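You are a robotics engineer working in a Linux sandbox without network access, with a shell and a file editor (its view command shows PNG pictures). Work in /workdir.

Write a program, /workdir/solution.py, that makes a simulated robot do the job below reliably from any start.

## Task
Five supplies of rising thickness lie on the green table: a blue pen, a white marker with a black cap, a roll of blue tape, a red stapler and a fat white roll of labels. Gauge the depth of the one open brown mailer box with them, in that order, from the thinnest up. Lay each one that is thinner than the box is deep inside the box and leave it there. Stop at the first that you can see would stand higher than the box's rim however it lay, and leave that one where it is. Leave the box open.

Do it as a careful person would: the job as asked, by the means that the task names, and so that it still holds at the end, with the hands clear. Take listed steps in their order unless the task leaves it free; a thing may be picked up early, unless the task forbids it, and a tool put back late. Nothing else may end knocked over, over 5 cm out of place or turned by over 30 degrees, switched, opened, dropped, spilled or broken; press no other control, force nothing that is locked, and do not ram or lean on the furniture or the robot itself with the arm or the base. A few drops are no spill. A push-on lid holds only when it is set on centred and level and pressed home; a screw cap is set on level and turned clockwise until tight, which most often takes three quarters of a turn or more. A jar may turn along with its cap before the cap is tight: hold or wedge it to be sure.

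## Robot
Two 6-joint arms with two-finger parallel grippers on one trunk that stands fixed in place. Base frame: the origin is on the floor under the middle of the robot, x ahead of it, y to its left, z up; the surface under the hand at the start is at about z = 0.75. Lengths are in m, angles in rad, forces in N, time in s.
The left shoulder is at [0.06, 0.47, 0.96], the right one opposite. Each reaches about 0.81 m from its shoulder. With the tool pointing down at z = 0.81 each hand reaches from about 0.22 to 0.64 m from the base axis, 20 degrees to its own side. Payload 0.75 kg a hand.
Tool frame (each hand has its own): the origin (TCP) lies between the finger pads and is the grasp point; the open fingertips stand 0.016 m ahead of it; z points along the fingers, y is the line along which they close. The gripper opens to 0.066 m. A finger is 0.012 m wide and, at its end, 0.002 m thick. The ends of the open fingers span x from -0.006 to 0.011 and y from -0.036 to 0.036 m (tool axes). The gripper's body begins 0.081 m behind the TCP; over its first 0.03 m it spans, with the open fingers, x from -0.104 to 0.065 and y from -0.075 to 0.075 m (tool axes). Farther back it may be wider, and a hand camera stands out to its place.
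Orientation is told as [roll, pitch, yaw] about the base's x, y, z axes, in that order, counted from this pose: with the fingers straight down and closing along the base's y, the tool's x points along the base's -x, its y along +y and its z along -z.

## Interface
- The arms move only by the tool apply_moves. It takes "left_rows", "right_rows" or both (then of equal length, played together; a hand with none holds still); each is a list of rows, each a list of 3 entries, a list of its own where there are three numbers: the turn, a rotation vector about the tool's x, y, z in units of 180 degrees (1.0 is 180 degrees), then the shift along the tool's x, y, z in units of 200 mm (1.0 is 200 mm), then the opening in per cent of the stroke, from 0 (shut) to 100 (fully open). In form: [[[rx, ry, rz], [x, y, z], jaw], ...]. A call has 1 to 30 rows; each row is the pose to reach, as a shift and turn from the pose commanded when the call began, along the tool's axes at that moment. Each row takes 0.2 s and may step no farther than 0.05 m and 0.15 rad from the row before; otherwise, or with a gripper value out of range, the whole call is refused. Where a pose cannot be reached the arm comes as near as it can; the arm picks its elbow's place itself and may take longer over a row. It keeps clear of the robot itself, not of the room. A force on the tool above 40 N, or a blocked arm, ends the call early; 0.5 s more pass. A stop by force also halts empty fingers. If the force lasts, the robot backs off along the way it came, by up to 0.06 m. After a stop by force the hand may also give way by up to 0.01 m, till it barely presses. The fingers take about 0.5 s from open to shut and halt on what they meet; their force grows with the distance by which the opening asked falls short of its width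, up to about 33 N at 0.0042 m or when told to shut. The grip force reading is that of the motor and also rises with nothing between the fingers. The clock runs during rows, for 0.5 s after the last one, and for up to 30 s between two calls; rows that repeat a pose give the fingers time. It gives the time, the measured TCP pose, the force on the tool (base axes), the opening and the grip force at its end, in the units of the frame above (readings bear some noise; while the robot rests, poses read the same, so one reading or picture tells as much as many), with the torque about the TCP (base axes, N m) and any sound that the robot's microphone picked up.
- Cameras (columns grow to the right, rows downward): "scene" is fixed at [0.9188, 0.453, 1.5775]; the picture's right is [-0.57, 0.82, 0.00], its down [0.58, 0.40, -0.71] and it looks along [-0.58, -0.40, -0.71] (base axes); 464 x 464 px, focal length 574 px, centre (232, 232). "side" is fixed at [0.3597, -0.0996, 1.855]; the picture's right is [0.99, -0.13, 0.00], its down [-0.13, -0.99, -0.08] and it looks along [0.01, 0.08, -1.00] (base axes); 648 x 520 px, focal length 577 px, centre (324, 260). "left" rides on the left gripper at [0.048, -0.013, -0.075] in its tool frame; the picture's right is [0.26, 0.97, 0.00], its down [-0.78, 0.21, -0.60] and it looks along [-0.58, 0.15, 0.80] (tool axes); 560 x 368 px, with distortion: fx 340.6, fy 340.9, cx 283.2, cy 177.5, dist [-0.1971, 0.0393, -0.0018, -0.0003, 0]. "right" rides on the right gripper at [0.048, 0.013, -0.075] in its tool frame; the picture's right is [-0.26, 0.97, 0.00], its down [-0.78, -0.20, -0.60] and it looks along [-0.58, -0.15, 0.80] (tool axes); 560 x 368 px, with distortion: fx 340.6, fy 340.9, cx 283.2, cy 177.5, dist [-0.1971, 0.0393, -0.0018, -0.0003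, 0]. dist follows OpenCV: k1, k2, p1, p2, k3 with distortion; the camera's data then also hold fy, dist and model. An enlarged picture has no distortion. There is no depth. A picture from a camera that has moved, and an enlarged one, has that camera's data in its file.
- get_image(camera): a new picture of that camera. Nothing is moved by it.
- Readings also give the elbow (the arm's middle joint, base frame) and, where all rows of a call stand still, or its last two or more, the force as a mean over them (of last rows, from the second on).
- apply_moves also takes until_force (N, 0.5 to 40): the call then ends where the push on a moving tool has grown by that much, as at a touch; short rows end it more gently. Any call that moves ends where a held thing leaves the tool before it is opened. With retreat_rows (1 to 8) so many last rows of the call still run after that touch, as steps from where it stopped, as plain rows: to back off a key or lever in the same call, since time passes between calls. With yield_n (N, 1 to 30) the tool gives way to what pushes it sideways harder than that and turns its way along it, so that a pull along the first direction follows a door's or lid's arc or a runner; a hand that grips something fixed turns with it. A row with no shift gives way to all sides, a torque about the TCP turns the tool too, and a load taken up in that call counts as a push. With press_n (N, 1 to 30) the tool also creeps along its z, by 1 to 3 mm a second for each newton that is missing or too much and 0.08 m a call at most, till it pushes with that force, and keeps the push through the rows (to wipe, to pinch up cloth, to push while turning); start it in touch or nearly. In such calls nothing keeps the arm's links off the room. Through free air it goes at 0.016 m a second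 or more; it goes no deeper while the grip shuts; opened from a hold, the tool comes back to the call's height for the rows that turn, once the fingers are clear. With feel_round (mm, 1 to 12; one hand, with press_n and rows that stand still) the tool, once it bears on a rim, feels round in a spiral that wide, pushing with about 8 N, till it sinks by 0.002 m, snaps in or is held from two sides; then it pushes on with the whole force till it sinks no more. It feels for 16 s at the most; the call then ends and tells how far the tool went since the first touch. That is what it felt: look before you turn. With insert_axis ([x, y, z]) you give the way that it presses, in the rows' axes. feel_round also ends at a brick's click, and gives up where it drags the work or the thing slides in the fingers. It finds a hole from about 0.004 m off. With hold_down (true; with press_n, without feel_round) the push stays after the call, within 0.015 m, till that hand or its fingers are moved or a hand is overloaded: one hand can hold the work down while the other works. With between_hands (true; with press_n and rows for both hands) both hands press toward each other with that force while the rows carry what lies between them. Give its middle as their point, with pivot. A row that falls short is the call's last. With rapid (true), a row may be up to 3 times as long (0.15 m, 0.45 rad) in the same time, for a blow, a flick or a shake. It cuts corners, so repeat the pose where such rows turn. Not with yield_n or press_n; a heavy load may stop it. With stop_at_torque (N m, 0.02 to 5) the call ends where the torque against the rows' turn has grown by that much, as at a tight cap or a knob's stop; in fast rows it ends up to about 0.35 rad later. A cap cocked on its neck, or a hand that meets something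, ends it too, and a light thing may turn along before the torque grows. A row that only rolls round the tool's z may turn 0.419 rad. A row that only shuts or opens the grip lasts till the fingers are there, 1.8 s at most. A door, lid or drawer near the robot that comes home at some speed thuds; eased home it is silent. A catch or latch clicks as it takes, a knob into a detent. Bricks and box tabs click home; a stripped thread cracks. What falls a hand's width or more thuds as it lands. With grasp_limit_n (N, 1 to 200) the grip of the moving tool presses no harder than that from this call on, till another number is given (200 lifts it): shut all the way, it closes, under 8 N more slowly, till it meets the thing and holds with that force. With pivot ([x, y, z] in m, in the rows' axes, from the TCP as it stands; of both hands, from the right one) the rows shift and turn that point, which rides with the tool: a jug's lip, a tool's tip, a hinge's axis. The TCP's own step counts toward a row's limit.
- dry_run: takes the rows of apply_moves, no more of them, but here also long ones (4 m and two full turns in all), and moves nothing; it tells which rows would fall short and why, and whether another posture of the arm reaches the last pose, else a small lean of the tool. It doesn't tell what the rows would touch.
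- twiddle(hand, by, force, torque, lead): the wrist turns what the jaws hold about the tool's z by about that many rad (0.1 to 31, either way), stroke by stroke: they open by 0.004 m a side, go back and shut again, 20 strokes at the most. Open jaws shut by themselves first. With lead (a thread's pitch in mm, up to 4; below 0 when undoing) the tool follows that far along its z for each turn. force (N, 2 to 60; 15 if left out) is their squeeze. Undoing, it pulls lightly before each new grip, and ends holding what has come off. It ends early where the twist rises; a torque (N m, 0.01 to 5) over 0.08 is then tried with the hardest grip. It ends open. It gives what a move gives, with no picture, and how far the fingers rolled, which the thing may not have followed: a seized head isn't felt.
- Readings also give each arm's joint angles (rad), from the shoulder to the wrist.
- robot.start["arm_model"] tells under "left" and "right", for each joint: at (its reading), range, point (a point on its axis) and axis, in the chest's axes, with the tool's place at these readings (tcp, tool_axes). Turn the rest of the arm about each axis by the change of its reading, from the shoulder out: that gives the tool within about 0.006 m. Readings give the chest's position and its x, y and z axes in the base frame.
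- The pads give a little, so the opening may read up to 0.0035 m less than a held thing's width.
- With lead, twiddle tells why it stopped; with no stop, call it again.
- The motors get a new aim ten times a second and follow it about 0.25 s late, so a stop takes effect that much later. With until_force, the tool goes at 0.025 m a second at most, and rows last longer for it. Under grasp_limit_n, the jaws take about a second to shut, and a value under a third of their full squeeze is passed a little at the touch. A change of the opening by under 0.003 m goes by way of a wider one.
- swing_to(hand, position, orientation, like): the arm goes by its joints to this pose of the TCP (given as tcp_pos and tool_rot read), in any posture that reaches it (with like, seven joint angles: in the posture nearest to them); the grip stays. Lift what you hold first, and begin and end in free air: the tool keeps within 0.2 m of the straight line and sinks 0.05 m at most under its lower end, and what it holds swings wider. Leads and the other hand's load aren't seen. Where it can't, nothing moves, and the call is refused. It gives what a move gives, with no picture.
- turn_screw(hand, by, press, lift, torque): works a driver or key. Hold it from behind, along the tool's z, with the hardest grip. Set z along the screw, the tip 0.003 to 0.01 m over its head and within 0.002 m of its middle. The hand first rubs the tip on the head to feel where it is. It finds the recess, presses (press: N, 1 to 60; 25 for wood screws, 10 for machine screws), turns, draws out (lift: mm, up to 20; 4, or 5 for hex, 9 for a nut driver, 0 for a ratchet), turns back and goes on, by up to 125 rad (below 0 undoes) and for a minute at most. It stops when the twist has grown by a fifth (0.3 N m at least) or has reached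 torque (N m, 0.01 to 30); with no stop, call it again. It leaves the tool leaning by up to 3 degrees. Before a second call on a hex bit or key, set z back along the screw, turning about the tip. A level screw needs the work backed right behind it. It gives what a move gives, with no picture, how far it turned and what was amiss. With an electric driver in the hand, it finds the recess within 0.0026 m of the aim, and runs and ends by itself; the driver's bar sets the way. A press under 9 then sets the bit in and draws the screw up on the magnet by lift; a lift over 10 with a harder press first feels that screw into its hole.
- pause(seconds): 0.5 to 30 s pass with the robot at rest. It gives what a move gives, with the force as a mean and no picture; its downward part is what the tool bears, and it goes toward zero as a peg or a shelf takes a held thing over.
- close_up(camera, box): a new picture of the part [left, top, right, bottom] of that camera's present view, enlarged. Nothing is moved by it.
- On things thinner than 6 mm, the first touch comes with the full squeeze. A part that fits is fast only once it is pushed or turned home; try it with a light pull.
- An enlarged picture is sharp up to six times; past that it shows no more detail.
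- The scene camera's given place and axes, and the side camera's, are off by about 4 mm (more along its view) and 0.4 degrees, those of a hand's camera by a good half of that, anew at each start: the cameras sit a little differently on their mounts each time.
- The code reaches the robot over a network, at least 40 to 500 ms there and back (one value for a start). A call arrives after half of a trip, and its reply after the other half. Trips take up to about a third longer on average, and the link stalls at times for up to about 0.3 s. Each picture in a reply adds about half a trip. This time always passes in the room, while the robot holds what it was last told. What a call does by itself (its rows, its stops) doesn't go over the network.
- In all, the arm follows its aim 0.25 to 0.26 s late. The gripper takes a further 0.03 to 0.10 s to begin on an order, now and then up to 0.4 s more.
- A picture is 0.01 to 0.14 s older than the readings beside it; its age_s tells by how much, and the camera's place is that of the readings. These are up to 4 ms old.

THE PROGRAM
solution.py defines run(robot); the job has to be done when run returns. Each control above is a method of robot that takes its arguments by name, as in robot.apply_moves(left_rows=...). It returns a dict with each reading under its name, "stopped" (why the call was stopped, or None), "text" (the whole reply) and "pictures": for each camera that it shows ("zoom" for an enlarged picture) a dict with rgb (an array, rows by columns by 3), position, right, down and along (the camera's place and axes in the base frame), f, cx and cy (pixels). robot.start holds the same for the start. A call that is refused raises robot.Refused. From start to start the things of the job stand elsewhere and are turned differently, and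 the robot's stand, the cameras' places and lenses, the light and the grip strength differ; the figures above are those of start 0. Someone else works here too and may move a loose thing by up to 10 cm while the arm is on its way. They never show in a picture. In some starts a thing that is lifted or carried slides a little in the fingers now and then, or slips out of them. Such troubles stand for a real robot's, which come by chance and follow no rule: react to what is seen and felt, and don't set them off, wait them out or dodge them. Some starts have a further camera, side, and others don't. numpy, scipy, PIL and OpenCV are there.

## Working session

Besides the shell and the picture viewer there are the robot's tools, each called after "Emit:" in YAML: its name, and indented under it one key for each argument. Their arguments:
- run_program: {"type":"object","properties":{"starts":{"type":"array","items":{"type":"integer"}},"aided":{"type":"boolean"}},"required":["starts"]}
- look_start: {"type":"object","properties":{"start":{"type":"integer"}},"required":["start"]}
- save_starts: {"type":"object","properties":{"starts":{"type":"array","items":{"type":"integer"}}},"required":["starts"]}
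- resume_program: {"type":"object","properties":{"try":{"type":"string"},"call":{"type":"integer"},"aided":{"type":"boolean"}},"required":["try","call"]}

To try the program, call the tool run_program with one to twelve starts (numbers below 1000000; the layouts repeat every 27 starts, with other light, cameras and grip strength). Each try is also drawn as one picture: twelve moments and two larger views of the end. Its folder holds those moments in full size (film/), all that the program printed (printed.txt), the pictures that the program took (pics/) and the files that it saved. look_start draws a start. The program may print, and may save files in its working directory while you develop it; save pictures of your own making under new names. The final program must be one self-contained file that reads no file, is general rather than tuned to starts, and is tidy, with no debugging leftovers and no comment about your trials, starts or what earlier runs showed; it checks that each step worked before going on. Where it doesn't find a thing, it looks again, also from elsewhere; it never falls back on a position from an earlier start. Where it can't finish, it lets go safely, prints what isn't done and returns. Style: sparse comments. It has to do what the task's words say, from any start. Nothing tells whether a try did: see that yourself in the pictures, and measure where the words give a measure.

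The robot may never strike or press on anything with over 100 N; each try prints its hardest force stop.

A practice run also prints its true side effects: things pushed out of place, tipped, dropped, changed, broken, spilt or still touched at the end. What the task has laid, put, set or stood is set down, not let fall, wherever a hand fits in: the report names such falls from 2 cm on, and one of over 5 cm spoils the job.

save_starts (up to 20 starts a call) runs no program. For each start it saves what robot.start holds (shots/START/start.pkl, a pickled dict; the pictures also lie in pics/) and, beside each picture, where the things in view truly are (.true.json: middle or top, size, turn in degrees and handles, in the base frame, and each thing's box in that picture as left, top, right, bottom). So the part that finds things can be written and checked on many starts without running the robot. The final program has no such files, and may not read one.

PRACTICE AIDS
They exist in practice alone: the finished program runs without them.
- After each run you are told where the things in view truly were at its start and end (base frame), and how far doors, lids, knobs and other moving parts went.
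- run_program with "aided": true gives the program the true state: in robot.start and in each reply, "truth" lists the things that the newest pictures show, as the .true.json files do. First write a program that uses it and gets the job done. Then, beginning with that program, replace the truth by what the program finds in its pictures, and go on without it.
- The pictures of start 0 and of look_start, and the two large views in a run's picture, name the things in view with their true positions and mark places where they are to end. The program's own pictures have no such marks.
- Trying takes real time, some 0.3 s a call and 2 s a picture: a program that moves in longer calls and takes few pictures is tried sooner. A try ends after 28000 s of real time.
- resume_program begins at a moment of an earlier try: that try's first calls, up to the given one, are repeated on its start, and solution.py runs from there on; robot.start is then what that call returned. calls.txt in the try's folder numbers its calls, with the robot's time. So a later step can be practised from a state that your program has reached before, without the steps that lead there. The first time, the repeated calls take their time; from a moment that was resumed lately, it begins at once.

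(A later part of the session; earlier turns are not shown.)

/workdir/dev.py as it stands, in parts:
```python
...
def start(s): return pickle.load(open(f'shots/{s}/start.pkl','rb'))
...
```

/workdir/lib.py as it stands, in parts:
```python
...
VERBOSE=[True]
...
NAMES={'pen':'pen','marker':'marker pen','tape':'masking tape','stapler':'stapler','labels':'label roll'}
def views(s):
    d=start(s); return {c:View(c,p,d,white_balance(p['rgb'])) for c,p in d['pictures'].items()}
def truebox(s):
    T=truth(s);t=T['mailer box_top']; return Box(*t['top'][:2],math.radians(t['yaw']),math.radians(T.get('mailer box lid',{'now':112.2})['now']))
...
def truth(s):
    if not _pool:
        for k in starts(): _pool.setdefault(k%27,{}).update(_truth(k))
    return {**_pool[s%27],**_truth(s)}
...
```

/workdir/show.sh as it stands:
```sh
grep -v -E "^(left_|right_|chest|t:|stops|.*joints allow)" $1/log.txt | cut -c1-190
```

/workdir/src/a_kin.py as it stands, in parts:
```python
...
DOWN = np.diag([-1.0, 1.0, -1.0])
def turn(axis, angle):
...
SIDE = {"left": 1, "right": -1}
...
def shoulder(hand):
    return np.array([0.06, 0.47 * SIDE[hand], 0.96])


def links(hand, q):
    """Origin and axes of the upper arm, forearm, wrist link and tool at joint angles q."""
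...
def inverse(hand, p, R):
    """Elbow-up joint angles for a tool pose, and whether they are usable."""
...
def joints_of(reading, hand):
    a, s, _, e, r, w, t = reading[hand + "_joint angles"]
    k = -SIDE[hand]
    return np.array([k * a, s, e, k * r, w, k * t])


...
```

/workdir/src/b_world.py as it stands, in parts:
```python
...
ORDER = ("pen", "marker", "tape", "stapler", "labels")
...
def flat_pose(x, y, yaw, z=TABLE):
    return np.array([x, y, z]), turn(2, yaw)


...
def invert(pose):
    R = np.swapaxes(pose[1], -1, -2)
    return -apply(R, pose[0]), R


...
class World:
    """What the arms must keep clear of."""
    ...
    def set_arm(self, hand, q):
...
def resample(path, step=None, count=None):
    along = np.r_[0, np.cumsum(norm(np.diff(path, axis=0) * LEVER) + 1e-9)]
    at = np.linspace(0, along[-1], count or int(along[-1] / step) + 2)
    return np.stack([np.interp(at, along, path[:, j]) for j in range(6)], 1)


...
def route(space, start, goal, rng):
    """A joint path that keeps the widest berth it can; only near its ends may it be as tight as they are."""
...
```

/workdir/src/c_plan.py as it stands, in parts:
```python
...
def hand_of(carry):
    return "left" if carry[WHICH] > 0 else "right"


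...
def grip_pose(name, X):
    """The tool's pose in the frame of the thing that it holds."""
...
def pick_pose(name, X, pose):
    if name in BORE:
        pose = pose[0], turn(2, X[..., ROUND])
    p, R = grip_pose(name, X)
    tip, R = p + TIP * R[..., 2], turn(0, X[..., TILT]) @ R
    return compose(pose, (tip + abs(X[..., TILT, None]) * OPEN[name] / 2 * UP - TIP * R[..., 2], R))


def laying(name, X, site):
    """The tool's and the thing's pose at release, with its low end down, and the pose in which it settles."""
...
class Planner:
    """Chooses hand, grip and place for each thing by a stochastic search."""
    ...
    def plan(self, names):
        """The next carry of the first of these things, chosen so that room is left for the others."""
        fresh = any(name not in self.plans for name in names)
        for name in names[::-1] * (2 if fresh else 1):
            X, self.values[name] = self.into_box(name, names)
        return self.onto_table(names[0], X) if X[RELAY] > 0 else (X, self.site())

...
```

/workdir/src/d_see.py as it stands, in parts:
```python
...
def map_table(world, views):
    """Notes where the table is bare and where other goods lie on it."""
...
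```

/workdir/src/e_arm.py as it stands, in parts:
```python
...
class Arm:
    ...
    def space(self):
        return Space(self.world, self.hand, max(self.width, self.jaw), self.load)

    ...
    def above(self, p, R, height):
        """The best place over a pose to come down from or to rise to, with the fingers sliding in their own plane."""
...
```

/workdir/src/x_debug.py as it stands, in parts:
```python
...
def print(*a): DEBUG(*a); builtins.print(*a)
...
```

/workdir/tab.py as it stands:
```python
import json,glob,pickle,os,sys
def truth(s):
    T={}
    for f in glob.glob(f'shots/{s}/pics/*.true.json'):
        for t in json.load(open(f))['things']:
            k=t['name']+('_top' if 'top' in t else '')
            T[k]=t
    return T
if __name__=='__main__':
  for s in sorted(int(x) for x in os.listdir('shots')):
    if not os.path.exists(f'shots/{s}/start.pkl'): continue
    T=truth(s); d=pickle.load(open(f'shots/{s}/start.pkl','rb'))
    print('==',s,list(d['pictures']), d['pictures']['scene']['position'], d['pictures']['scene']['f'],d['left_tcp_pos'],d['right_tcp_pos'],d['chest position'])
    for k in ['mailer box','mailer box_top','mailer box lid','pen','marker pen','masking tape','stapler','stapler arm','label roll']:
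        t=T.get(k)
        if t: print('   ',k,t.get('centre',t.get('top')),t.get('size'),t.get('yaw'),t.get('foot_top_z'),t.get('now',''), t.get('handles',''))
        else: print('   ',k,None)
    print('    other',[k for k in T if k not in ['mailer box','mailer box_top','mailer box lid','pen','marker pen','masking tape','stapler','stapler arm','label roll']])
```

```bash
cd /workdir && cat t_route.py; echo ------; cat t_job.py; echo -----; cat src/x_fric.py; echo ----; cat dev.py; python t_plan.py 3 9 25
```

```text
from dev import *
import time
for f in ['a_kin','b_world','x_truth']: exec(open(f'src/{f}.py').read())
rng=np.random.default_rng(0)
for s in starts()[:26]:
    d=start(s); W=World(); from_truth(W,list(truth(s).values()))
    for h in SIDE: W.set_arm(h,joints_of(d,h))
    for h in SIDE:
        t=time.time(); sp=Space(W,h); q0=joints_of(d,h)
        q1,ok=inverse(h,np.array([0.05,0.2*SIDE[h],0.97]),turn(2,-SIDE[h]*1.57)@DOWN)
        P=route(sp,q0,q1,rng)
        print(s,h,ok,np.round(sp.clearance(np.array([q0,q1])),3),None if P is None else (round(sp.clearance(resample(P,.005)).min(),3),len(resample(P,.01))),round(time.time()-t,2))
        W.set_arm(h,q1)
------
from lib import *
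class Fake:
    Refused=KeyError
    def __init__(s,d): s.start=d
    def get_image(s,camera): return s.start
for s in map(int,sys.argv[1:]):
    j=Job(Fake(start(s))); t=time.time()
    j.find_box([j.view(c,j.robot.start) for c in j.gains]); print(time.time()-t)
    V=[j.view(c) for c in j.fixed]; j.find_box(V); print(time.time()-t)
    print(j.spot(V,ORDER)); print(time.time()-t); map_table(j.world,V); print(time.time()-t)
    T=truth(s)
    for n in ORDER:
        if n not in j.world.things and NAMES[n] in T: j.world.things[n]=flat_pose(*T[NAMES[n]]['centre'][:2],math.radians(T[NAMES[n]]['yaw']))
    X,site=j.planner.plan(list(ORDER[:4])); print(time.time()-t)
    X=X.copy();X[RELAY]=0; j.planner.into_box('pen',list(ORDER[:4]),X); j.planner.onto_table('pen',held=X); print(time.time()-t)
    print(j.planner.lookout(np.array([.3,-.4,TABLE]))); print(time.time()-t)
    for a in j.arms.values():
        side=SIDE[a.hand]; q=inverse(a.hand,np.array([0.05, 0.2 * side, 0.97]), turn(2, -side * math.pi / 2) @ DOWN)[0]
        sp=a.space(); P=route(sp,a.q,q,j.rng); print(sp.clearances(resample(P,.003)).min(0),time.time()-t)
    cv2.imwrite('v/map.png',cv2.resize(np.dstack([j.world.clutter<0,j.world.bare>0,j.world.clutter<0]).astype(np.uint8)[::-1,::-1]*200,None,fx=3,fy=3))
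-----

import pickle, builtins
def DEBUG(*a):
    if a[0] == 'STOP': a = [l for l in a[1].split('\n') if l.startswith('stopped') or 'reach' in l]
    with open('log.txt', 'a') as f: builtins.print(*a, file=f)
def Jw(hand,q):
    p0=links(hand,q)[1][0]
    return np.array([(links(hand,q+1e-5*np.eye(6)[j])[1][0]-p0)/1e-5 for j in range(3)]).T
def run(robot):
    np.set_printoptions(suppress=True, linewidth=200, precision=3)
    hand = 'right'
    r = robot.pause(seconds=0.5)
    robot.start.update({k: v for k, v in r.items() if k != 'pictures'})
    arm = Arm(robot, World(), hand, None); arm.jaw = 0; arm.load = ('stapler', None)
    def note(tag, cmd):
        F = np.array(arm.reading[hand + '_contact_force'])
        DEBUG(tag, 't', arm.reading['t'], 'q', arm.q[1:3], 'err', ((cmd - arm.q) * 1000).round(), 'tcp', ((arm.pose[0] - forward(hand, cmd)[0]) * 1000).round(), 'tau', (Jw(hand, arm.q).T @ F).round(1), 'F', round(float(norm(F)), 1), arm.way[1:3])
    q0 = arm.q.copy(); E = np.eye(6)
    note('start', q0); arm.sync(); note('sync', q0)
    def aim(tag, ds, de, rows, show=True):
        q = q0 + ds * E[1] + de * E[2]
        a = inverse(hand, *arm.aim)[0]
        try: arm.send([forward(hand, x) for x in np.linspace(a, q, rows + 1)[1:]])
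        except Trouble: DEBUG('STOPPED'); note(tag, q); return False
        note(tag, q); return True
    for k in (0.8, 0.5, 0.3):
        DEBUG('---- k', k)
        for d in (0.06, 0.08, 0.1, 0.12, 0.14, 0.16, 0.2):
            if not aim('up', -d, 0.05 - k * d, 2): break
        for d in (0.12, 0.08, 0.06, 0.04, 0.02, 0.0):
            if not aim('down', -d, 0.05 - k * d, 3): break
    for k in (0.8, 0.5, 0.3):
        for rows in (12, 5):
            DEBUG('---- k', k, rows)
            aim('up', -0.2, 0.05 - k * 0.2, rows); aim('down', 0, 0.05, rows)

----
import json,glob,pickle,os,sys,cv2,numpy as np
from tab import truth
def start(s): return pickle.load(open(f'shots/{s}/start.pkl','rb'))
def starts(): return [s for s in sorted(int(x) for x in os.listdir('shots')) if os.path.exists(f'shots/{s}/start.pkl')]
def loadpic(f):
    d=json.load(open(f.replace('.png','.json')))
    d={k:(np.array(v) if isinstance(v,list) else v) for k,v in d.items()}
    d['rgb']=cv2.imread(f)[:,:,::-1].copy(); return d
def proj(p,P):
    P=np.asarray(P,float)-p['position']
    x,y,z=P@p['right'],P@p['down'],P@p['along']
    x=x/z;y=y/z
    if 'dist' in p:
        k1,k2,p1,p2,k3=p['dist']; r=x*x+y*y; g=1+k1*r+k2*r*r+k3*r**3
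        x,y=x*g+2*p1*x*y+p2*(r+2*x*x), y*g+p1*(r+2*y*y)+2*p2*x*y
    return np.stack([p['cx']+p['f']*x,p['cy']+p.get('fy',p['f'])*y],-1)
def canvas(p,k=2): return cv2.resize(p['rgb'][:,:,::-1],None,fx=k,fy=k,interpolation=cv2.INTER_CUBIC)
def poly(im,p,P,k=2,c=(0,0,255),closed=True):
    cv2.polylines(im,[np.round((proj(p,P)*k-0.5)*16).astype(np.int32)],closed,c,1,cv2.LINE_AA,4)
def Rz(a): c,s=np.cos(a),np.sin(a); return np.array([[c,-s,0],[s,c,0],[0,0,1]])
def grid(ims,n):
    h=max(i.shape[0] for i in ims); w=max(i.shape[1] for i in ims)
    M=np.zeros((h*((len(ims)+n-1)//n),w*n,3),np.uint8)
    for i,im in enumerate(ims): M[i//n*h:i//n*h+im.shape[0],i%n*w:i%n*w+im.shape[1]]=im
    return M
def scatter(x,y,c,title,w=520,h=380):
    im=np.full((h,w,3),255,np.uint8); x0,x1,y0,y1=x.min(),x.max()+1e-9,y.min(),y.max()+1e-9
    X=lambda v:int(45+(v-x0)/(x1-x0)*(w-60)); Y=lambda v:int(h-25-(v-y0)/(y1-y0)*(h-50))
    for v in np.linspace(x0,x1,6): cv2.line(im,(X(v),20),(X(v),h-25),(220,)*3); cv2.putText(im,f'{v:.2f}',(X(v)-15,h-8),0,.4,(0,0,0))
    for v in np.linspace(y0,y1,7): cv2.line(im,(45,Y(v)),(w-15,Y(v)),(220,)*3); cv2.putText(im,f'{v:.2f}',(2,Y(v)+4),0,.4,(0,0,0))
    for a,b,k in zip(x,y,c): cv2.circle(im,(X(a),Y(b)),2,(int(127-127*k),int(160*(1-abs(k))),int(127+127*k)),-1)
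    cv2.putText(im,title,(60,14),0,.5,(0,0,0)); return im
def sheet(fs,n=4,w=400):
    ims=[]
    for f in fs:
        im=cv2.imread(f); im=cv2.resize(im,(w,int(w*im.shape[0]/im.shape[1])),interpolation=cv2.INTER_AREA); cv2.putText(im,os.path.basename(f),(5,16),0,.5,(0,0,255),1); ims.append(im)
    return grid(ims,n)
== 3 89.0
pen     right  wall  22 lid  22 sink  44 gap  2 near  90 e 0.66 val 10.97 lv 0 u  50 lean -0.15 sl -0.72 ro  0.29 | pick  0.00 tilt  0.00 RELAY
marker  left   wall  11 lid  25 sink  44 gap  4 near  74 e 0.73 val 11.37 lv 0 u -45 lean  0.20 sl  0.80 ro  0.29 | pick  0.00 tilt  0.00 RELAY
tape    left   wall   7 lid  21 sink  29 gap  5 near -18 e 0.73 val  9.99 lv 1 u   0 lean -0.52 sl -0.33 ro  0.50 | pick  0.00 tilt -0.00 
stapler right  wall   9 lid  24 sink  37 gap  7 near  29 e 0.72 val  7.78 lv 1 u -14 lean  0.35 sl  0.59 ro -0.10 | pick  0.02 tilt  0.00 
   time 16
== 9 95.0
pen     left   wall  25 lid  20 sink  44 gap  2 near  79 e 0.63 val 12.48 lv 0 u -50 lean  0.15 sl  0.71 ro  0.24 | pick  0.03 tilt -0.01 
marker  right  wall   3 lid  17 sink  42 gap  4 near  91 e 0.58 val 13.31 lv 0 u -45 lean -0.08 sl  0.80 ro -0.39 | pick  0.02 tilt -0.00 RELAY
tape    left   wall  15 lid  20 sink  38 gap  5 near -10 e 0.63 val 12.71 lv 1 u   0 lean -0.04 sl -0.70 ro  0.56 | pick  0.02 tilt -0.00 
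stapler left   wall   9 lid  25 sink  37 gap  7 near  18 e 0.74 val 11.00 lv 1 u  10 lean -0.44 sl -0.60 ro  0.10 | pick  0.07 tilt  0.00 RELAY
   time 15
== 25 101.0
pen     left   wall  28 lid  30 sink  42 gap  2 near 192 e 0.74 val  7.83 lv 0 u  41 lean -0.23 sl -0.68 ro -0.26 | pick  0.08 tilt -0.00 RELAY
marker  left   wall  26 lid  32 sink  36 gap  3 near  15 e 0.78 val  6.94 lv 0 u  43 lean -0.35 sl -0.60 ro -0.16 | pick  2.31 tilt -0.25 RELAY
tape    right  wall  10 lid  24 sink  37 gap  5 near  21 e 0.75 val  9.01 lv 1 u   0 lean  0.07 sl  0.67 ro  0.54 | pick  0.00 tilt  0.00 RELAY
stapler left   wall  17 lid  31 sink  11 gap  3 near  25 e 0.71 val  4.60 lv 1 u   8 lean  0.80 sl -0.15 ro -0.06 | pick  0.00 tilt -0.00 RELAY
   time 17
```

```bash
cd /workdir && sh show.sh runs/017_start3 | sed -n '/===== stapler/,$p' | grep -v "lower" | head -90
```

```text
===== stapler
go left room [   7.   42.   31. 1012.] ends [ 7. 98.] len 1272 True
      [286 side t=578 cpu=184]
      [287 scene t=578 cpu=184]
box [ 0.674 -0.005] [ 88.7 112.5] 0.0793 0.58 False | err [4. 1.] -0.3 lid 112.7
  spot tape [0.682 0.075 0.    0.75 ] 1.5 | err [9. 5.] 0 tilt 7 z [0.751, 0.792]
  spot stapler [ 0.307 -0.218  2.896  0.75 ] 1.11 | err [3. 6.] -179 tilt 0 z [0.75, 0.782]
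  spot labels [ 0.374 -0.364  0.     0.75 ] 0.42 | err [4. 5.] 0 tilt 0 z [0.75, 0.856]
  spot marker [0.673 0.004 3.382 0.75 ] 1.14 | err [9. 5.] 1 tilt 126 z [0.748, 0.777]
  spot pen [0.655 0.09  6.327 0.75 ] 0.58 | err [13. -2.] -7 tilt 180 z [0.753, 0.763]
   plan stapler [-0.82  -1.     0.282  0.07  -0.016  0.44   0.     0.001 -0.113  0.007  2.375  0.6   -0.1  ] 9.14
go right room [  50.   37.   74. 1012.] ends [95. 57.] len 459 True
      [289 right t=586 cpu=189]
  follow stapler [-29.   -9.2  -7.6  -4.9] 0.2 0.34 | err [-26.  -3.] 173 tilt 0 z [0.75, 0.782]
Trying again: the stapler has moved.
go right room [  51.   32.   74. 1012.] ends [57. 95.] len 459 True
      [291 side t=591 cpu=189]
      [292 scene t=591 cpu=189]
box [ 0.674 -0.005] [ 88.7 112.5] 0.0795 0.58 False | err [4. 1.] -0.3 lid 112.7
  spot tape [0.682 0.075 0.    0.75 ] 1.5 | err [9. 5.] 0 tilt 7 z [0.751, 0.792]
  spot stapler [ 0.307 -0.218  9.181  0.75 ] 1.02 | err [3. 6.] -179 tilt 0 z [0.75, 0.782]
  spot labels [ 0.374 -0.364  0.     0.75 ] 0.42 | err [4. 5.] 0 tilt 0 z [0.75, 0.856]
  spot marker [0.673 0.004 3.383 0.75 ] 1.14 | err [9. 5.] 1 tilt 126 z [0.748, 0.777]
  spot pen [0.65  0.095 0.166 0.75 ] 0.56 | err [8. 3.] -1 tilt 180 z [0.753, 0.763]
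   plan stapler [-0.564 -0.003  0.222  0.497 -0.02   0.47   0.     0.001 -0.113  0.005  2.372  0.59  -0.1  ] 8.98
go right room [  51.   37.   73. 1012.] ends [95. 57.] len 465 True
      [294 right t=600 cpu=193]
  follow stapler [-27.6  -1.9 -16.4  -2. ] 0.19 0.3 | err [-25.   4.] 165 tilt 0 z [0.75, 0.782]
   relaxed [-0.4  3.3 -3.3] [-3.0, -9.0, -1.6]
  width 0.0327 short -3.1
      [305 right t=611 cpu=193]
   in hand [ 2.41  1.24  0.43 -0.   -0.01] [-0.1  -0.11 -0.09  0.02  0.01  0.02  0.02  0.02  0.02  0.    0.   -0.   -0.   -0.02 -0.1 ]
  lay at [ 0.71  -0.072 -2.43   0.753] sink 0.037
go right room [26. 28. 21. 38.] ends [35. 38.] len 1131 True
      [309 side t=628 cpu=200]
      [310 scene t=628 cpu=200]
box [ 0.671 -0.003] [ 88.4 112.5] 0.0802 0.48 False | err [1. 3.] -0.6 lid 112.7
      [311 right t=628 cpu=201]
   in hand [-8.07 -0.24 -1.54  0.5   0.01] [-0.09 -0.04 -0.06 -0.05 -0.   -0.04  0.01  0.07  0.15  0.16  0.16 -0.03 -0.01 -0.12 -0.12]
  swing 0.5 0.16 planned slope 0.59 | err [-11. -24.] 177 tilt 5 z [0.863, 0.909]
go right room [13. 45. 21. 44.] ends [38. 13.] len 228 True
   TEXT 312 stopped in row 5 (right hand): the force on the tool passed its limit at 40 N (the readings are from after the stop); the commanded pose is now the measured one
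STOP t: 631.9
stopped in row 5 (right hand): the force on the tool passed its limit at 40 N (the readings are from after the stop); the commanded pose is now the measured one
Trying again: the right arm halted (stopped in row 5 (right hand): the force on the tool passed its limit at 40 N (the readings are from after the stop); the commanded pose is now the measur
   plan stapler [-0.564  0.     0.222  0.497 -0.02   0.47   0.     0.001 -0.113  0.004  2.372  0.6   -0.1  ] 10.45
  lay at [ 0.711 -0.071 -2.431  0.753] sink 0.037
go right room [20. 82. 20. 35.] ends [20. 38.] len 186 True
   TEXT 314 stopped in row 5 (right hand): the force on the tool passed its limit at 40 N (the readings are from after the stop); the commanded pose is now the measured one
STOP t: 635.6
stopped in row 5 (right hand): the force on the tool passed its limit at 40 N (the readings are from after the stop); the commanded pose is now the measured one
Trying again: the right arm halted (stopped in row 5 (right hand): the force on the tool passed its limit at 40 N (the readings are from after the stop); the commanded pose is now the measur
   plan stapler [-0.564  0.     0.222  0.497 -0.02   0.47   0.     0.001 -0.113  0.004  2.372  0.6   -0.1  ] 11.95
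   relay stapler [-0.564  0.     0.222  0.497 -0.02   0.47   0.     0.001 -0.056 -0.254 -1.573  0.     0.   ] 0.0
  lay at [ 0.304 -0.244 -1.573  0.75 ] sink 0.0
go right room [ 6. 34. 33. 26.] ends [ 6. 72.] len 870 True
   TEXT 316 stopped in row 9 (right hand): the force on the tool passed its limit at 40 N (the readings are from after the stop); the commanded pose is now the measured one
STOP t: 646.5
stopped in row 9 (right hand): the force on the tool passed its limit at 40 N (the readings are from after the stop); the commanded pose is now the measured one
Trying again: the right arm halted (stopped in row 9 (right hand): the force on the tool passed its limit at 40 N (the readings are from after the stop); the commanded pose is now the measur
   relay stapler [-0.564  0.     0.222  0.497 -0.02   0.47   0.     0.001  0.014 -0.239  2.399  0.     0.   ] 0.0
  lay at [ 0.381 -0.245  2.399  0.75 ] sink 0.0
go right room [-3. 37. 31. 21.] ends [-3. 40.] len 1005 True
   TEXT 318 stopped in row 11 (right hand): the force on the tool passed its limit at 40 N (the readings are from after the stop); the commanded pose is now the measured one
STOP t: 658.6
stopped in row 11 (right hand): the force on the tool passed its limit at 40 N (the readings are from after the stop); the commanded pose is now the measured one
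Trying again: the right arm halted (stopped in row 11 (right hand): the force on the tool passed its limit at 40 N (the readings are from after the stop); the commanded pose is now the measu
   plan stapler [-0.564  0.     0.222  0.497 -0.02   0.47   0.     0.001 -0.113  0.005  2.375  0.59  -0.1  ] 11.97
   relay stapler [-0.564  0.     0.222  0.497 -0.02   0.47   0.     0.001 -0.016 -0.129 -1.194  0.     0.   ] 0.0
  lay at [ 0.341 -0.12  -1.194  0.75 ] sink 0.0
go right room [-10.  45.  30.  19.] ends [-10.   9.] len 1005 True
   TEXT 320 stopped in row 11 (right hand): the force on the tool passed its limit at 40 N (the readings are from after the stop); the commanded pose is now the measured one
STOP t: 670.7
stopped in row 11 (right hand): the force on the tool passed its limit at 40 N (the readings are from after the stop); the commanded pose is now the measured one
Trying again: the right arm halted (stopped in row 11 (right hand): the force on the tool passed its limit at 40 N (the readings are from after the stop); the commanded pose is now the measu
   plan stapler [-0.564  0.     0.222  0.497 -0.02   0.47   0.     0.001 -0.113  0.003  2.37   0.598 -0.1  ] 11.96
   relay stapler [-0.564  0.     0.222  0.497 -0.02   0.47   0.     0.001 -0.048 -0.191  1.447  0.     0.   ] 0.0
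  lay at [ 0.311 -0.2    1.447  0.75 ] sink 0.0
go right room [-9. 43. 31. 20.] ends [-9. 41.] len 1716 True
   TEXT 322 stopped in row 10 (right hand): the force on the tool passed its limit at 40 N (the readings are from after the stop); the commanded pose is now the measured one
STOP t: 680.4
stopped in row 10 (right hand): the force on the tool passed its limit at 40 N (the readings are from after the stop); the commanded pose is now the measured one
Trying again: the right arm halted (stopped in row 10 (right hand): the force on the tool passed its limit at 40 N (the readings are from after the stop); the commanded pose is now the measu
   relay stapler [-0.564  0.     0.222  0.497 -0.02   0.47   0.     0.001 -0.034  0.012  2.33   0.     0.   ] 0.0
  lay at [0.332 0.005 2.33  0.75 ] sink 0.0
go right room [-10.  36.  24.  21.] ends [-10.  14.] len 1260 True
   TEXT 324 stopped in row 6 (right hand): the force on the tool passed its limit at 40 N (the readings are from after the stop); the commanded pose is now the measured one
STOP t: 691.9
stopped in row 6 (right hand): the force on the tool passed its limit at 40 N (the readings are from after the stop); the commanded pose is now the measured one
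Trying again: the right arm halted (stopped in row 6 (right hand): the force on the tool passed its limit at 40 N (the readings are from after the stop); the commanded pose is now the measur
```

```bash
cd /workdir && cat > t_mono.py <<'EOF'
from lib import *
VERBOSE[0]=False
class Fake:
    Refused=KeyError
    def __init__(s,d): s.start=d
rng=np.random.default_rng(int(os.environ.get('SEED',0)))
for s in [int(a) for a in sys.argv[1:]]:
    W=World(); W.box=truebox(s); T=truth(s)
    for n in ORDER:
        if NAMES[n] in T: W.things[n]=flat_pose(*T[NAMES[n]]['centre'][:2],math.radians(T[NAMES[n]]['yaw']))
    V=views(s); map_table(W,[V['side'],V['scene']])
    arms={h:Arm(Fake(start(s)),W,h,rng) for h in SIDE}
    for h in SIDE: W.set_arm(h,inverse(h,np.array([0.05,0.2*SIDE[h],0.97]),turn(2,-SIDE[h]*1.57)@DOWN)[0])
    P=Planner(W,rng); names=list(ORDER[:4]); print('==',s)
    for k,n in enumerate(names):
        Y,site=P.plan(names[k:])
        X=P.plans[n]; tool,pose,rest,sink=laying(n,X,P.site())
        if n=='stapler':
            if X[RELAY]>0:
                print(' relay pick', inverse(hand_of(Y),*pick_pose(n,Y,W.things[n]))[0][1:3], 'lay', inverse(hand_of(Y),*laying(n,Y,site)[0])[0][1:3])
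                W.things[n]=laying(n,Y,site)[2]; X,site=P.plan([n]); tool,pose,rest,sink=laying(n,X,P.site())
            h=hand_of(X); a=arms[h]; a.load=(n,invert(grip_pose(n,X))); a.jaw=0; a.width=0.035
            p,R=pick_pose(n,X,W.things[n]); print(' pick',inverse(h,p,R)[0][1:3])
            q0=inverse(h,a.above(p,R,0.035),R)[0]; q1=inverse(h,a.above(*tool,0.1),tool[1])[0]; q2=inverse(h,a.above(*tool,0.03),tool[1])[0]; q3=inverse(h,*tool)[0]
            for A,B in((q0,q1),(q1,q2)):
                path=resample(route(a.space(),A,B,rng),0.003); Z=path[path[:,2]<1.3]
                print('  s',np.round(resample(Z,count=14)[:,1],2) if len(Z)>1 else '', '\n  e',np.round(resample(Z,count=14)[:,2],2)if len(Z)>1 else '')
            print('  end',q3[1:3])
        W.things[n]=rest
EOF
python t_mono.py 3 9 25 17 20 26 19
```

```text
== 3
 pick [0.445 1.98 ]
  s [0.52 0.55 0.58 0.62 0.66 0.7  0.74 0.78 0.82 0.86 0.9  0.95 0.99 1.04] 
  e [1.3  1.23 1.16 1.09 1.03 0.97 0.91 0.85 0.79 0.73 0.68 0.64 0.6  0.56]
  s [1.04 1.02 1.01 0.99 0.97 0.97 0.98 0.99 1.01 1.02 1.03 1.05 1.07 1.09] 
  e [0.56 0.57 0.57 0.58 0.58 0.6  0.6  0.61 0.62 0.63 0.64 0.66 0.68 0.71]
  end [1.131 0.724]
== 9
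 relay pick [0.355 2.379] lay [0.913 1.185]
 pick [0.453 1.987]
  s [0.52 0.56 0.59 0.63 0.67 0.7  0.74 0.77 0.81 0.85 0.88 0.92 0.96 1.01] 
  e [1.3  1.24 1.18 1.13 1.07 1.02 0.96 0.91 0.86 0.81 0.77 0.73 0.7  0.68]
  s [1.01 0.99 0.98 0.97 0.96 0.97 0.98 0.99 1.   1.01 1.03 1.05 1.07 1.09] 
  e [0.68 0.66 0.65 0.65 0.64 0.64 0.64 0.64 0.65 0.66 0.67 0.69 0.72 0.74]
  end [1.146 0.737]
== 25
 relay pick [0.31  2.321] lay [1.028 0.876]
 pick [0.508 2.134]
  s [0.55 0.57 0.6  0.63 0.66 0.69 0.73 0.76 0.8  0.84 0.88 0.92 0.97 1.01] 
  e [1.3  1.23 1.16 1.1  1.03 0.97 0.91 0.85 0.8  0.74 0.69 0.64 0.6  0.56]
  s [1.01 1.   0.99 0.98 0.98 0.99 0.99 1.   1.01 1.02 1.03 1.04 1.05 1.07] 
  e [0.56 0.57 0.57 0.58 0.59 0.59 0.6  0.6  0.62 0.63 0.65 0.66 0.68 0.69]
  end [1.109 0.707]
== 17
 relay pick [0.415 2.11 ] lay [0.939 1.056]
 pick [0.678 1.525]
  s [0.37 0.29 0.22 0.18 0.16 0.17 0.23 0.3  0.4  0.51 0.62 0.74 0.86 0.97] 
  e [1.3  1.19 1.08 0.97 0.87 0.79 0.76 0.74 0.73 0.74 0.74 0.73 0.71 0.68]
  s [0.97 0.96 0.95 0.94 0.93 0.93 0.94 0.95 0.96 0.98 0.99 1.01 1.03 1.05] 
  e [0.68 0.68 0.67 0.66 0.66 0.67 0.68 0.68 0.69 0.7  0.72 0.74 0.75 0.77]
  end [1.096 0.778]
== 20
 relay pick [0.493 1.824] lay [0.889 1.068]
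 pick [0.56  1.901]
  s [0.26 0.24 0.24 0.24 0.26 0.3  0.37 0.45 0.52 0.6  0.69 0.79 0.88 0.97] 
  e [1.3  1.18 1.09 0.99 0.9  0.86 0.85 0.84 0.83 0.82 0.81 0.8  0.79 0.78]
  s [0.97 0.98 0.98 0.99 0.99 1.   1.   1.01 1.01 1.02 1.03 1.04 1.05 1.05] 
  e [0.78 0.77 0.77 0.78 0.78 0.79 0.79 0.8  0.8  0.82 0.83 0.84 0.85 0.86]
  end [1.102 0.868]
== 26
 pick [0.58 1.75]
  s [0.56 0.58 0.6  0.63 0.66 0.69 0.72 0.75 0.79 0.83 0.87 0.91 0.96 1.  ] 
  e [1.3  1.23 1.16 1.09 1.03 0.97 0.9  0.85 0.79 0.74 0.7  0.65 0.61 0.58]
  s [1.   1.   0.99 1.   1.   1.   1.01 1.01 1.02 1.03 1.04 1.05 1.05 1.06] 
  e [0.58 0.59 0.59 0.6  0.61 0.61 0.62 0.63 0.64 0.65 0.67 0.68 0.69 0.71]
  end [1.107 0.721]
== 19
 pick [0.511 1.853]
  s [0.53 0.54 0.56 0.58 0.62 0.66 0.7  0.74 0.78 0.83 0.87 0.91 0.96 1.01] 
  e [1.3  1.22 1.14 1.07 1.   0.94 0.89 0.83 0.77 0.72 0.66 0.61 0.56 0.52]
  s [1.01 1.01 1.   1.   1.   1.   1.   1.01 1.01 1.02 1.03 1.03 1.04 1.04] 
  e [0.52 0.53 0.55 0.56 0.57 0.59 0.6  0.61 0.62 0.63 0.65 0.66 0.67 0.69]
  end [1.083 0.71 ]
```

```bash
cd /workdir && cat runs/021_start3/log.txt | cut -c1-200; echo; cat runs/020_start3/log.txt | cut -c1-200 | head -60
```

```text
start t 629.1 q [1.002 0.721] err [0. 0. 0. 0. 0. 0.] tcp [ 0. -0. -0.] tau [ 0.6 -2.7  0.7] F 26.2 [0. 0.]
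sync t 630.0 q [1.002 0.719] err [ 0.  0.  2.  5. -3. -2.] tcp [ 0. -0.  0.] tau [1.3 1.6 1.6] F 10.6 [0. 0.]
---- k 0.8
up t 631.1 q [1.002 0.719] err [  0. -60.   4.  10. -10.  -7.] tcp [ -1.  -0. -44.] tau [-0.2  4.7  1. ] F 19.0 [0. 0.]
up t 632.2 q [1.002 0.719] err [  0. -80. -12.  -2. -10.   8.] tcp [ -3.  -0. -65.] tau [-1.   8.6  2.4] F 27.6 [0. 0.]
stopped in row 2 (right hand): the force on the tool passed its limit at 40 N (the readings are from after the stop); the commanded pose is now the measured one
STOPPED
up t 634.6 q [1.    0.709] err [  0. -98. -18.   7.  -8.   3.] tcp [ -1.  -1. -83.] tau [1.2 1.5 2. ] F 16.7 [0. 0.]
down t 636.0 q [0.998 0.674] err [   2. -116.    1.   24.  -10.  -23.] tcp [  3.  -0. -90.] tau [-0.3 13.   5.2] F 27.9 [0. 0.]
stopped in row 3 (right hand): the force on the tool passed its limit at 40 N (the readings are from after the stop); the commanded pose is now the measured one
STOPPED
down t 638.0 q [0.998 0.689] err [  0. -76.  18.  24. -14. -19.] tcp [  1.   0. -52.] tau [0.7 2.2 2.8] F 22.8 [0. 0.]
---- k 0.5
up t 639.3 q [0.998 0.745] err [  0. -56.  -4.   7.  -3.   0.] tcp [ -2.  -1. -45.] tau [-1.   5.4  0.8] F 24.5 [0. 0.]
stopped in row 2 (right hand): the force on the tool passed its limit at 40 N (the readings are from after the stop); the commanded pose is now the measured one
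STOPPED
up t 641.6 q [0.998 0.754] err [  0. -76. -23.   8.  -7.   5.] tcp [ -4.  -2. -67.] tau [0.2 2.2 1.9] F 10.7 [0. 0.]
down t 642.9 q [0.997 0.719] err [   2. -115.   -8.    5.  -10.   -2.] tcp [ -0.  -0. -90.] tau [-0.2 12.8  4.9] F 28.5 [0. 0.]
stopped in row 2 (right hand): the force on the tool passed its limit at 40 N (the readings are from after the stop); the commanded pose is now the measured one
STOPPED
down t 645.0 q [0.997 0.717] err [  0. -75.  14.  12. -14.  -4.] tcp [ -0.  -0. -51.] tau [0.2 2.7 1. ] F 6.1 [0. 0.]
---- k 0.3
up t 646.3 q [0.997 0.764] err [  0. -55. -11.  -9.  -5.  15.] tcp [ -4.  -1. -45.] tau [-0.9  5.1  0.8] F 22.2 [0. 0.]
up t 647.4 q [0.995 0.763] err [  0. -73. -16.   3.  -5.   1.] tcp [ -4.  -2. -61.] tau [0.8 7.1 3.7] F 12.4 [0. 0.]
up t 648.5 q [0.977 0.752] err [  2. -75. -11.   5. -10.   0.] tcp [ -2.  -1. -62.] tau [-1.2  8.2  1.3] F 35.8 [0. 0.]
up t 650.0 q [0.977 0.752] err [  2. -95. -17.  -2. -15.  12.] tcp [ -3.  -0. -80.] tau [-0.2  3.4  0.4] F 16.1 [0. 0.]
up t 651.2 q [0.977 0.747] err [   2. -115.  -18.   17.  -15.  -12.] tcp [ -2.  -1. -96.] tau [0.5 5.9 3.5] F 12.2 [0. 0.]
stopped in row 2 (right hand): the force on the tool passed its limit at 40 N (the readings are from after the stop); the commanded pose is now the measured one
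STOPPED
up t 653.5 q [0.976 0.744] err [   2. -134.  -21.    1.  -19.   15.] tcp [  -1.    1. -110.] tau [0.2 2.1 1.8] F 9.8 [0. 0.]
down t 654.9 q [0.972 0.733] err [  2. -90.   2.  24. -14. -23.] tcp [  0.  -1. -70.] tau [-0.   9.2  4.3] F 16.1 [0. 0.]
down t 656.1 q [0.972 0.756] err [  0. -50.  -9.   3.  -3.   3.] tcp [ -2.  -1. -41.] tau [-1.5  5.3  0.2] F 30.8 [0. 0.]
down t 657.4 q [0.972 0.766] err [  0. -30. -13. -11.  -3.  21.] tcp [ -3.  -0. -28.] tau [-1.3  1.5 -0.9] F 19.7 [0. 0.]
down t 658.7 q [0.974 0.771] err [  0. -12. -12.  -7.   0.  19.] tcp [ -2.  -1. -15.] tau [ 0.3 -1.7  0.1] F 11.4 [0. 0.]
down t 660.0 q [0.997 0.777] err [  0. -15. -12.  -4.  -7.   7.] tcp [ -3.  -1. -17.] tau [ 0.4 -1.9  1. ] F 23.0 [0. 0.]
down t 661.3 q [1.014 0.78 ] err [  0. -12.  -9.  -2.  -1.  12.] tcp [ -2.  -1. -12.] tau [ 0.  -1.2 -0.5] F 2.8 [0. 0.]
---- k 0.8 12
stopped in row 8 (right hand): the force on the tool passed its limit at 40 N (the readings are from after the stop); the commanded pose is now the measured one
STOPPED
up t 664.5 q [1.014 0.723] err [   0. -212. -112.   10.   -7.    0.] tcp [   3.    2. -211.] tau [0.5 1.7 2.6] F 22.7 [0. 0.]
down t 667.6 q [1.019 0.764] err [ -2. -17.   7.  12.  -7.  -5.] tcp [ -1.   0. -12.] tau [-0.3 -1.7 -1.2] F 4.9 [0. 0.]
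---- k 0.8 5
stopped in row 5 (right hand): the force on the tool passed its limit at 40 N (the readings are from after the stop); the commanded pose is now the measured one
STOPPED
up t 670.2 q [1.016 0.674] err [  -2. -214.  -63.   19.  -14.   -9.] tcp [   8.    5. -193.] tau [0.5 1.4 2.1] F 20.1 [0. 0.]
down t 671.9 q [1.018 0.789] err [ -2. -16. -18.  -2.   0.  10.] tcp [ -4.  -0. -20.] tau [-0.6 -0.2 -1.2] F 12.7 [0. 0.]
---- k 0.5 12
stopped in row 9 (right hand): the force on the tool passed its limit at 40 N (the readings are from after the stop); the commanded pose is now the measured one
STOPPED
up t 675.3 q [1.014 0.717] err [   0. -212.  -46.   14.  -15.   -4.] tcp [   3.    3. -182.] tau [0.7 1.8 2.6] F 22.0 [0. 0.]
down t 678.4 q [1.016 0.782] err [ -2. -14. -11.   1.  -1.   1.] tcp [ -3.  -1. -15.] tau [-1.  -1.  -0.8] F 4.2 [0. 0.]
---- k 0.5 5
stopped in row 5 (right hand): the force on the tool passed its limit at 40 N (the readings are from after the stop); the commanded pose is now the measured one
STOPPED
up t 681.1 q [1.014 0.726] err [  -2. -212.  -55.   15.  -12.   -7.] tcp [   2.    3. -185.] tau [1.2 1.3 2.5] F 23.7 [0. 0.]
down t 682.8 q [1.016 0.777] err [  0. -14.  -6.   3. -10.   3.] tcp [ -3.  -1. -14.] tau [ 0.  -0.9 -1.3] F 10.4 [0. 0.]
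---- k 0.3 12
stopped in row 9 (right hand): the force on the tool passed its limit at 40 N (the readings are from after the stop); the commanded pose is now the measured one
STOPPED
up t 686.1 q [1.014 0.759] err [   0. -212.  -48.    3.   -7.   10.] tcp [  -1.    1. -180.] tau [0.8 1.4 2.1] F 16.9 [0. 0.]
down t 689.2 q [1.016 0.778] err [  0. -14.  -7.   5.  -1.   0.] tcp [ -2.  -1. -13.] tau [-0.9 -1.  -0.7] F 3.4 [0. 0.]
---- k 0.3 5
stopped in row 5 (right hand): the force on the tool passed its limit at 40 N (the readings are from after the stop); the commanded pose is now the measured one
STOPPED
up t 691.7 q [1.014 0.749] err [   0. -212.  -38.   12.  -12.   -2.] tcp [   1.    1. -177.] tau [0.8 1.4 2.5] F 22.8 [0. 0.]
down t 693.4 q [1.016 0.782] err [  0. -14. -11.  -6.  -8.  15.] tcp [ -4.  -0. -15.] tau [ 0.5 -1.1 -1.4] F 10.0 [0. 0.]

start t 629.1 q [1.002 0.721] err [0. 0. 0. 0. 0. 0.] tcp [ 0. -0. -0.] tau [ 0.6 -2.7  0.7] F 26.2 [0. 0.]
sync t 630.0 q [1.002 0.719] err [ 0.  0.  2.  5. -3. -2.] tcp [ 0. -0.  0.] tau [1.3 1.6 1.6] F 10.6 [0. 0.]
stopped in row 6 (right hand): the force on the tool passed its limit at 40 N (the readings are from after the stop); the commanded pose is now the measured one
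STOPPED
up t 633.0 q [1.    0.698] err [  0. -58.  23.  24. -24. -12.] tcp [ -1.   0. -37.] tau [-0.4  3.   0.7] F 11.4 [0. 0.]
stopped in row 11 (right hand): the force on the tool passed its limit at 40 N (the readings are from after the stop); the commanded pose is now the measured one
STOPPED
retract t 636.7 q [0.998 0.726] err [   0. -246.  315.   28.  -28.   -9.] tcp [ 39.  20. -40.] tau [0.3 1.6 2.6] F 23.2 [0. 0.]
extend t 638.2 q [0.997 0.709] err [  0. -25.  12.  12. -10.  -2.] tcp [  0.  -0. -14.] tau [-0.5  9.3  3.9] F 18.2 [-1. -1.]
extend t 648.9 q [1.079 0.527] err [ 0. -7. -6.  7.  0.  3.] tcp [-0. -0. -9.] tau [-1. -1. -1.] F 9.8 [1. 1.]
extend t 653.5 q [1.107 0.433] err [ 0. -5. -2.  8. -5.  0.] tcp [-0. -0. -5.] tau [ 1.2 -1.8 -0.8] F 5.1 [1. 1.]
stopped in row 4 (right hand): the force on the tool passed its limit at 40 N (the readings are from after the stop); the commanded pose is now the measured one
STOPPED
up t 655.9 q [1.105 0.459] err [  0. -83.  -8.   5.  -5.   8.] tcp [  2.   1. -68.] tau [1.  1.2 1.2] F 14.7 [0. 0.]
stopped in row 5 (right hand): the force on the tool passed its limit at 40 N (the readings are from after the stop); the commanded pose is now the measured one
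STOPPED
retract t 658.5 q [1.105 0.463] err [   0. -253.  258.   -7.  -10.   26.] tcp [ 26.  14. -69.] tau [0.6 2.3 1.4] F 7.7 [0. 0.]
stopped in row 12 (right hand): the force on the tool passed its limit at 40 N (the readings are from after the stop); the commanded pose is now the measured one
STOPPED
down t 662.4 q [1.105 0.51 ] err [   0. -123.  161.    0.  -10.   24.] tcp [ 13.   8. -18.] tau [0.6 2.  1.7] F 15.7 [0. 0.]
stopped in row 5 (right hand): the force on the tool passed its limit at 40 N (the readings are from after the stop); the commanded pose is now the measured one
STOPPED
down t 664.9 q [1.105 0.513] err [   0. -103.  208.    3.  -17.   26.] tcp [18. 10. 17.] tau [1.3 0.7 1.3] F 21.3 [0. 0.]
stopped in row 10 (right hand): the force on the tool passed its limit at 40 N (the readings are from after the stop); the commanded pose is now the measured one
STOPPED
up t 668.6 q [1.103 0.539] err [   0. -161.  182.    5.  -14.   26.] tcp [ 16.   9. -38.] tau [0.1 2.1 0.6] F 10.0 [0. 0.]
stopped in row 10 (right hand): the force on the tool passed its limit at 40 N (the readings are from after the stop); the commanded pose is now the measured one
STOPPED
retract t 672.2 q [1.103 0.545] err [   2. -351.  496.   19.  -22.   10.] tcp [ 59.  28. -34.] tau [0.4 2.  1.4] F 7.8 [0. 0.]
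stopped in row 3 (right hand): the force on the tool passed its limit at 40 N (the readings are from after the stop); the commanded pose is now the measured one
STOPPED
extend t 674.4 q [1.101 0.548] err [   2. -129.  173.   14.  -24.   19.] tcp [ 14.   7. -21.] tau [0.9 0.8 1.5] F 20.4 [0. 0.]
extend t 676.0 q [1.1  0.49] err [  2. -28.  31.  12. -12. -19.] tcp [ 2.  0. -9.] tau [-2.1 10.7  3.6] F 41.8 [-1. -1.]
stopped in row 4 (right hand): the force on the tool passed its limit at 40 N (the readings are from after the stop); the commanded pose is now the measured one
STOPPED
extend t 678.4 q [1.1   0.485] err [  0.   2. -54.  -9.  -7.  12.] tcp [ -5.  -1. -23.] tau [0.  3.6 0.9] F 20.2 [0. 0.]
stopped in row 4 (right hand): the force on the tool passed its limit at 40 N (the readings are from after the stop); the commanded pose is now the measured one
STOPPED
up t 680.8 q [1.098 0.452] err [  0. -76.  -1.  21. -22. -11.] tcp [  1.   1. -62.] tau [1.6 0.2 0.9] F 22.1 [0. 0.]
stopped in row 5 (right hand): the force on the tool passed its limit at 40 N (the readings are from after the stop); the commanded pose is now the measured one
STOPPED
retract t 683.3 q [1.096 0.454] err [   0. -244.  267.   24.  -24.   -9.] tcp [ 25.  13. -63.] tau [1.3 0.9 1.3] F 20.8 [0. 0.]
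stopped in row 4 (right hand): the force on the tool passed its limit at 40 N (the readings are from after the stop); the commanded pose is now the measured one
STOPPED
down t 685.6 q [1.096 0.469] err [   0. -114.  202.   22.  -21.   -2.] tcp [15.  8.  3.] tau [0.9 2.  1.5] F 13.5 [0. 0.]
stopped in row 24 (right hand): the force on the tool passed its limit at 40 N (the readings are from after the stop); the commanded pose is now the measured one
STOPPED
down t 691.9 q [1.094 0.524] err [  0. -92. 197.  38. -38. -25.] tcp [15.  9. 15.] tau [0.7 0.6 1.5] F 24.2 [0. 0.]
stopped in row 4 (right hand): the force on the tool passed its limit at 40 N (the readings are from after the stop); the commanded pose is now the measured one
STOPPED
up t 694.2 q [1.094 0.513] err [   0. -152.  208.   47.  -47.  -23.] tcp [ 15.   8. -27.] tau [ 0.9 -0.5  1. ] F 25.7 [0. 0.]
stopped in row 4 (right hand): the force on the tool passed its limit at 40 N (the readings are from after the stop); the commanded pose is now the measured one
STOPPED
retract t 696.5 q [1.094 0.518] err [   0. -342.  523.   40.  -45.   -9.] tcp [ 58.  29. -20.] tau [0.5 2.5 1.6] F 8.1 [0. 0.]
stopped in row 9 (right hand): the force on the tool passed its limit at 40 N (the readings are from after the stop); the commanded pose is now the measured one
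STOPPED
extend t 699.7 q [1.094 0.579] err [   0. -122.  142.   19.  -38.   14.] tcp [  8.   7. -32.] tau [1.4 1.8 2.2] F 22.6 [0. 0.]
extend t 701.1 q [1.093 0.527] err [  0. -21.  -6.  -6.  -5.   3.] tcp [ -1.   0. -20.] tau [-0.3 10.1  4.5] F 20.3 [-1. -1.]
extend t 703.8 q [1.091 0.469] err [ -2.  11. -38. -11.  11.   5.] tcp [-2. -0. -8.] tau [ 0.1 -2.  -0.9] F 4.7 [1. 1.]
stopped in row 5 (right hand): the force on the tool passed its limit at 40 N (the readings are from after the stop); the commanded pose is now the measured one
```

```bash
cd /workdir && cat > t_lift.py <<'EOF'
from lib import *
rows=[]
for d in sorted(glob.glob('runs/01[2347]_*')):
    prev=None
    for f in sorted(glob.glob(d+'/r*.pkl')):
        r=pickle.load(open(f,'rb')); h=f.split('_')[-1][:-4]
        if h in SIDE and 0.027<r[h+'_gripper_width']<0.043 and r[h+'_gripper_force']>5 and r[h+'_tcp_pos'][2]<0.80:
            q=joints_of(r,h); L=links(h,q); s=shoulder(h); u=np.array([math.cos(q[0]),math.sin(q[0]),0])
            rows.append(((L[1][0]-s)@u,(L[3][0]-s)@u,q[1],q[2],d[5:],os.path.basename(f)))
for r in sorted(rows)[::-1][:16]: print(np.round(r[:4],3),*r[4:])
EOF
python t_lift.py; for d in runs/01[347]_*; do echo $d $(grep -c "^STOP" $d/log.txt); done | tr '\n' ';'
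```

```text
[0.587 0.62  1.08  0.691] 013_start8 r248_right.pkl
[0.587 0.699 1.127 0.702] 013_start26 r208_right.pkl
[0.586 0.666 1.087 0.705] 013_start7 r203_right.pkl
[0.584 0.605 1.089 0.73 ] 013_start6 r170_right.pkl
[0.584 0.651 1.073 0.728] 012_start2 r231_left.pkl
[0.584 0.653 1.075 0.733] 013_start5 r161_left.pkl
[0.582 0.679 1.08  0.752] 012_start0 r209_right.pkl
[0.581 0.648 1.068 0.773] 013_start14 r295_left.pkl
[0.58  0.627 1.075 0.782] 013_start16 r235_left.pkl
[0.579 0.66  1.061 0.792] 014_start24 r127_right.pkl
[0.579 0.634 1.07  0.794] 013_start10 r174_right.pkl
[0.579 0.609 1.063 0.794] 013_start13 r168_right.pkl
[0.577 0.674 1.084 0.81 ] 013_start12 r223_right.pkl
[0.576 0.629 1.063 0.827] 013_start16 r201_right.pkl
[0.572 0.602 1.04  0.867] 017_start25 r291_right.pkl
[0.572 0.637 1.018 0.866] 013_start5 r147_left.pkl
runs/013_start10;runs/013_start12;runs/013_start13;runs/013_start14;runs/013_start15;runs/013_start16;runs/013_start20;runs/013_start26;runs/013_start5;runs/013_start6;runs/013_start7;runs/013_start8;runs/014_start17 0;runs/014_start18 0;runs/014_start19 0;runs/014_start21 0;runs/014_start22 0;runs/014_start23 0;runs/014_start24 0;runs/014_start25 2;runs/014_start3 8;runs/014_start9 0;runs/017_start0 0;runs/017_start19 0;runs/017_start25 9;runs/017_start3 23;runs/017_start9 1;grep: runs/013_start10/log.txt: No such file or directory
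grep: runs/013_start12/log.txt: No such file or directory
grep: runs/013_start13/log.txt: No such file or directory
grep: runs/013_start14/log.txt: No such file or directory
grep: runs/013_start15/log.txt: No such file or directory
grep: runs/013_start16/log.txt: No such file or directory
grep: runs/013_start20/log.txt: No such file or directory
grep: runs/013_start26/log.txt: No such file or directory
grep: runs/013_start5/log.txt: No such file or directory
grep: runs/013_start6/log.txt: No such file or directory
grep: runs/013_start7/log.txt: No such file or directory
grep: runs/013_start8/log.txt: No such file or directory
```

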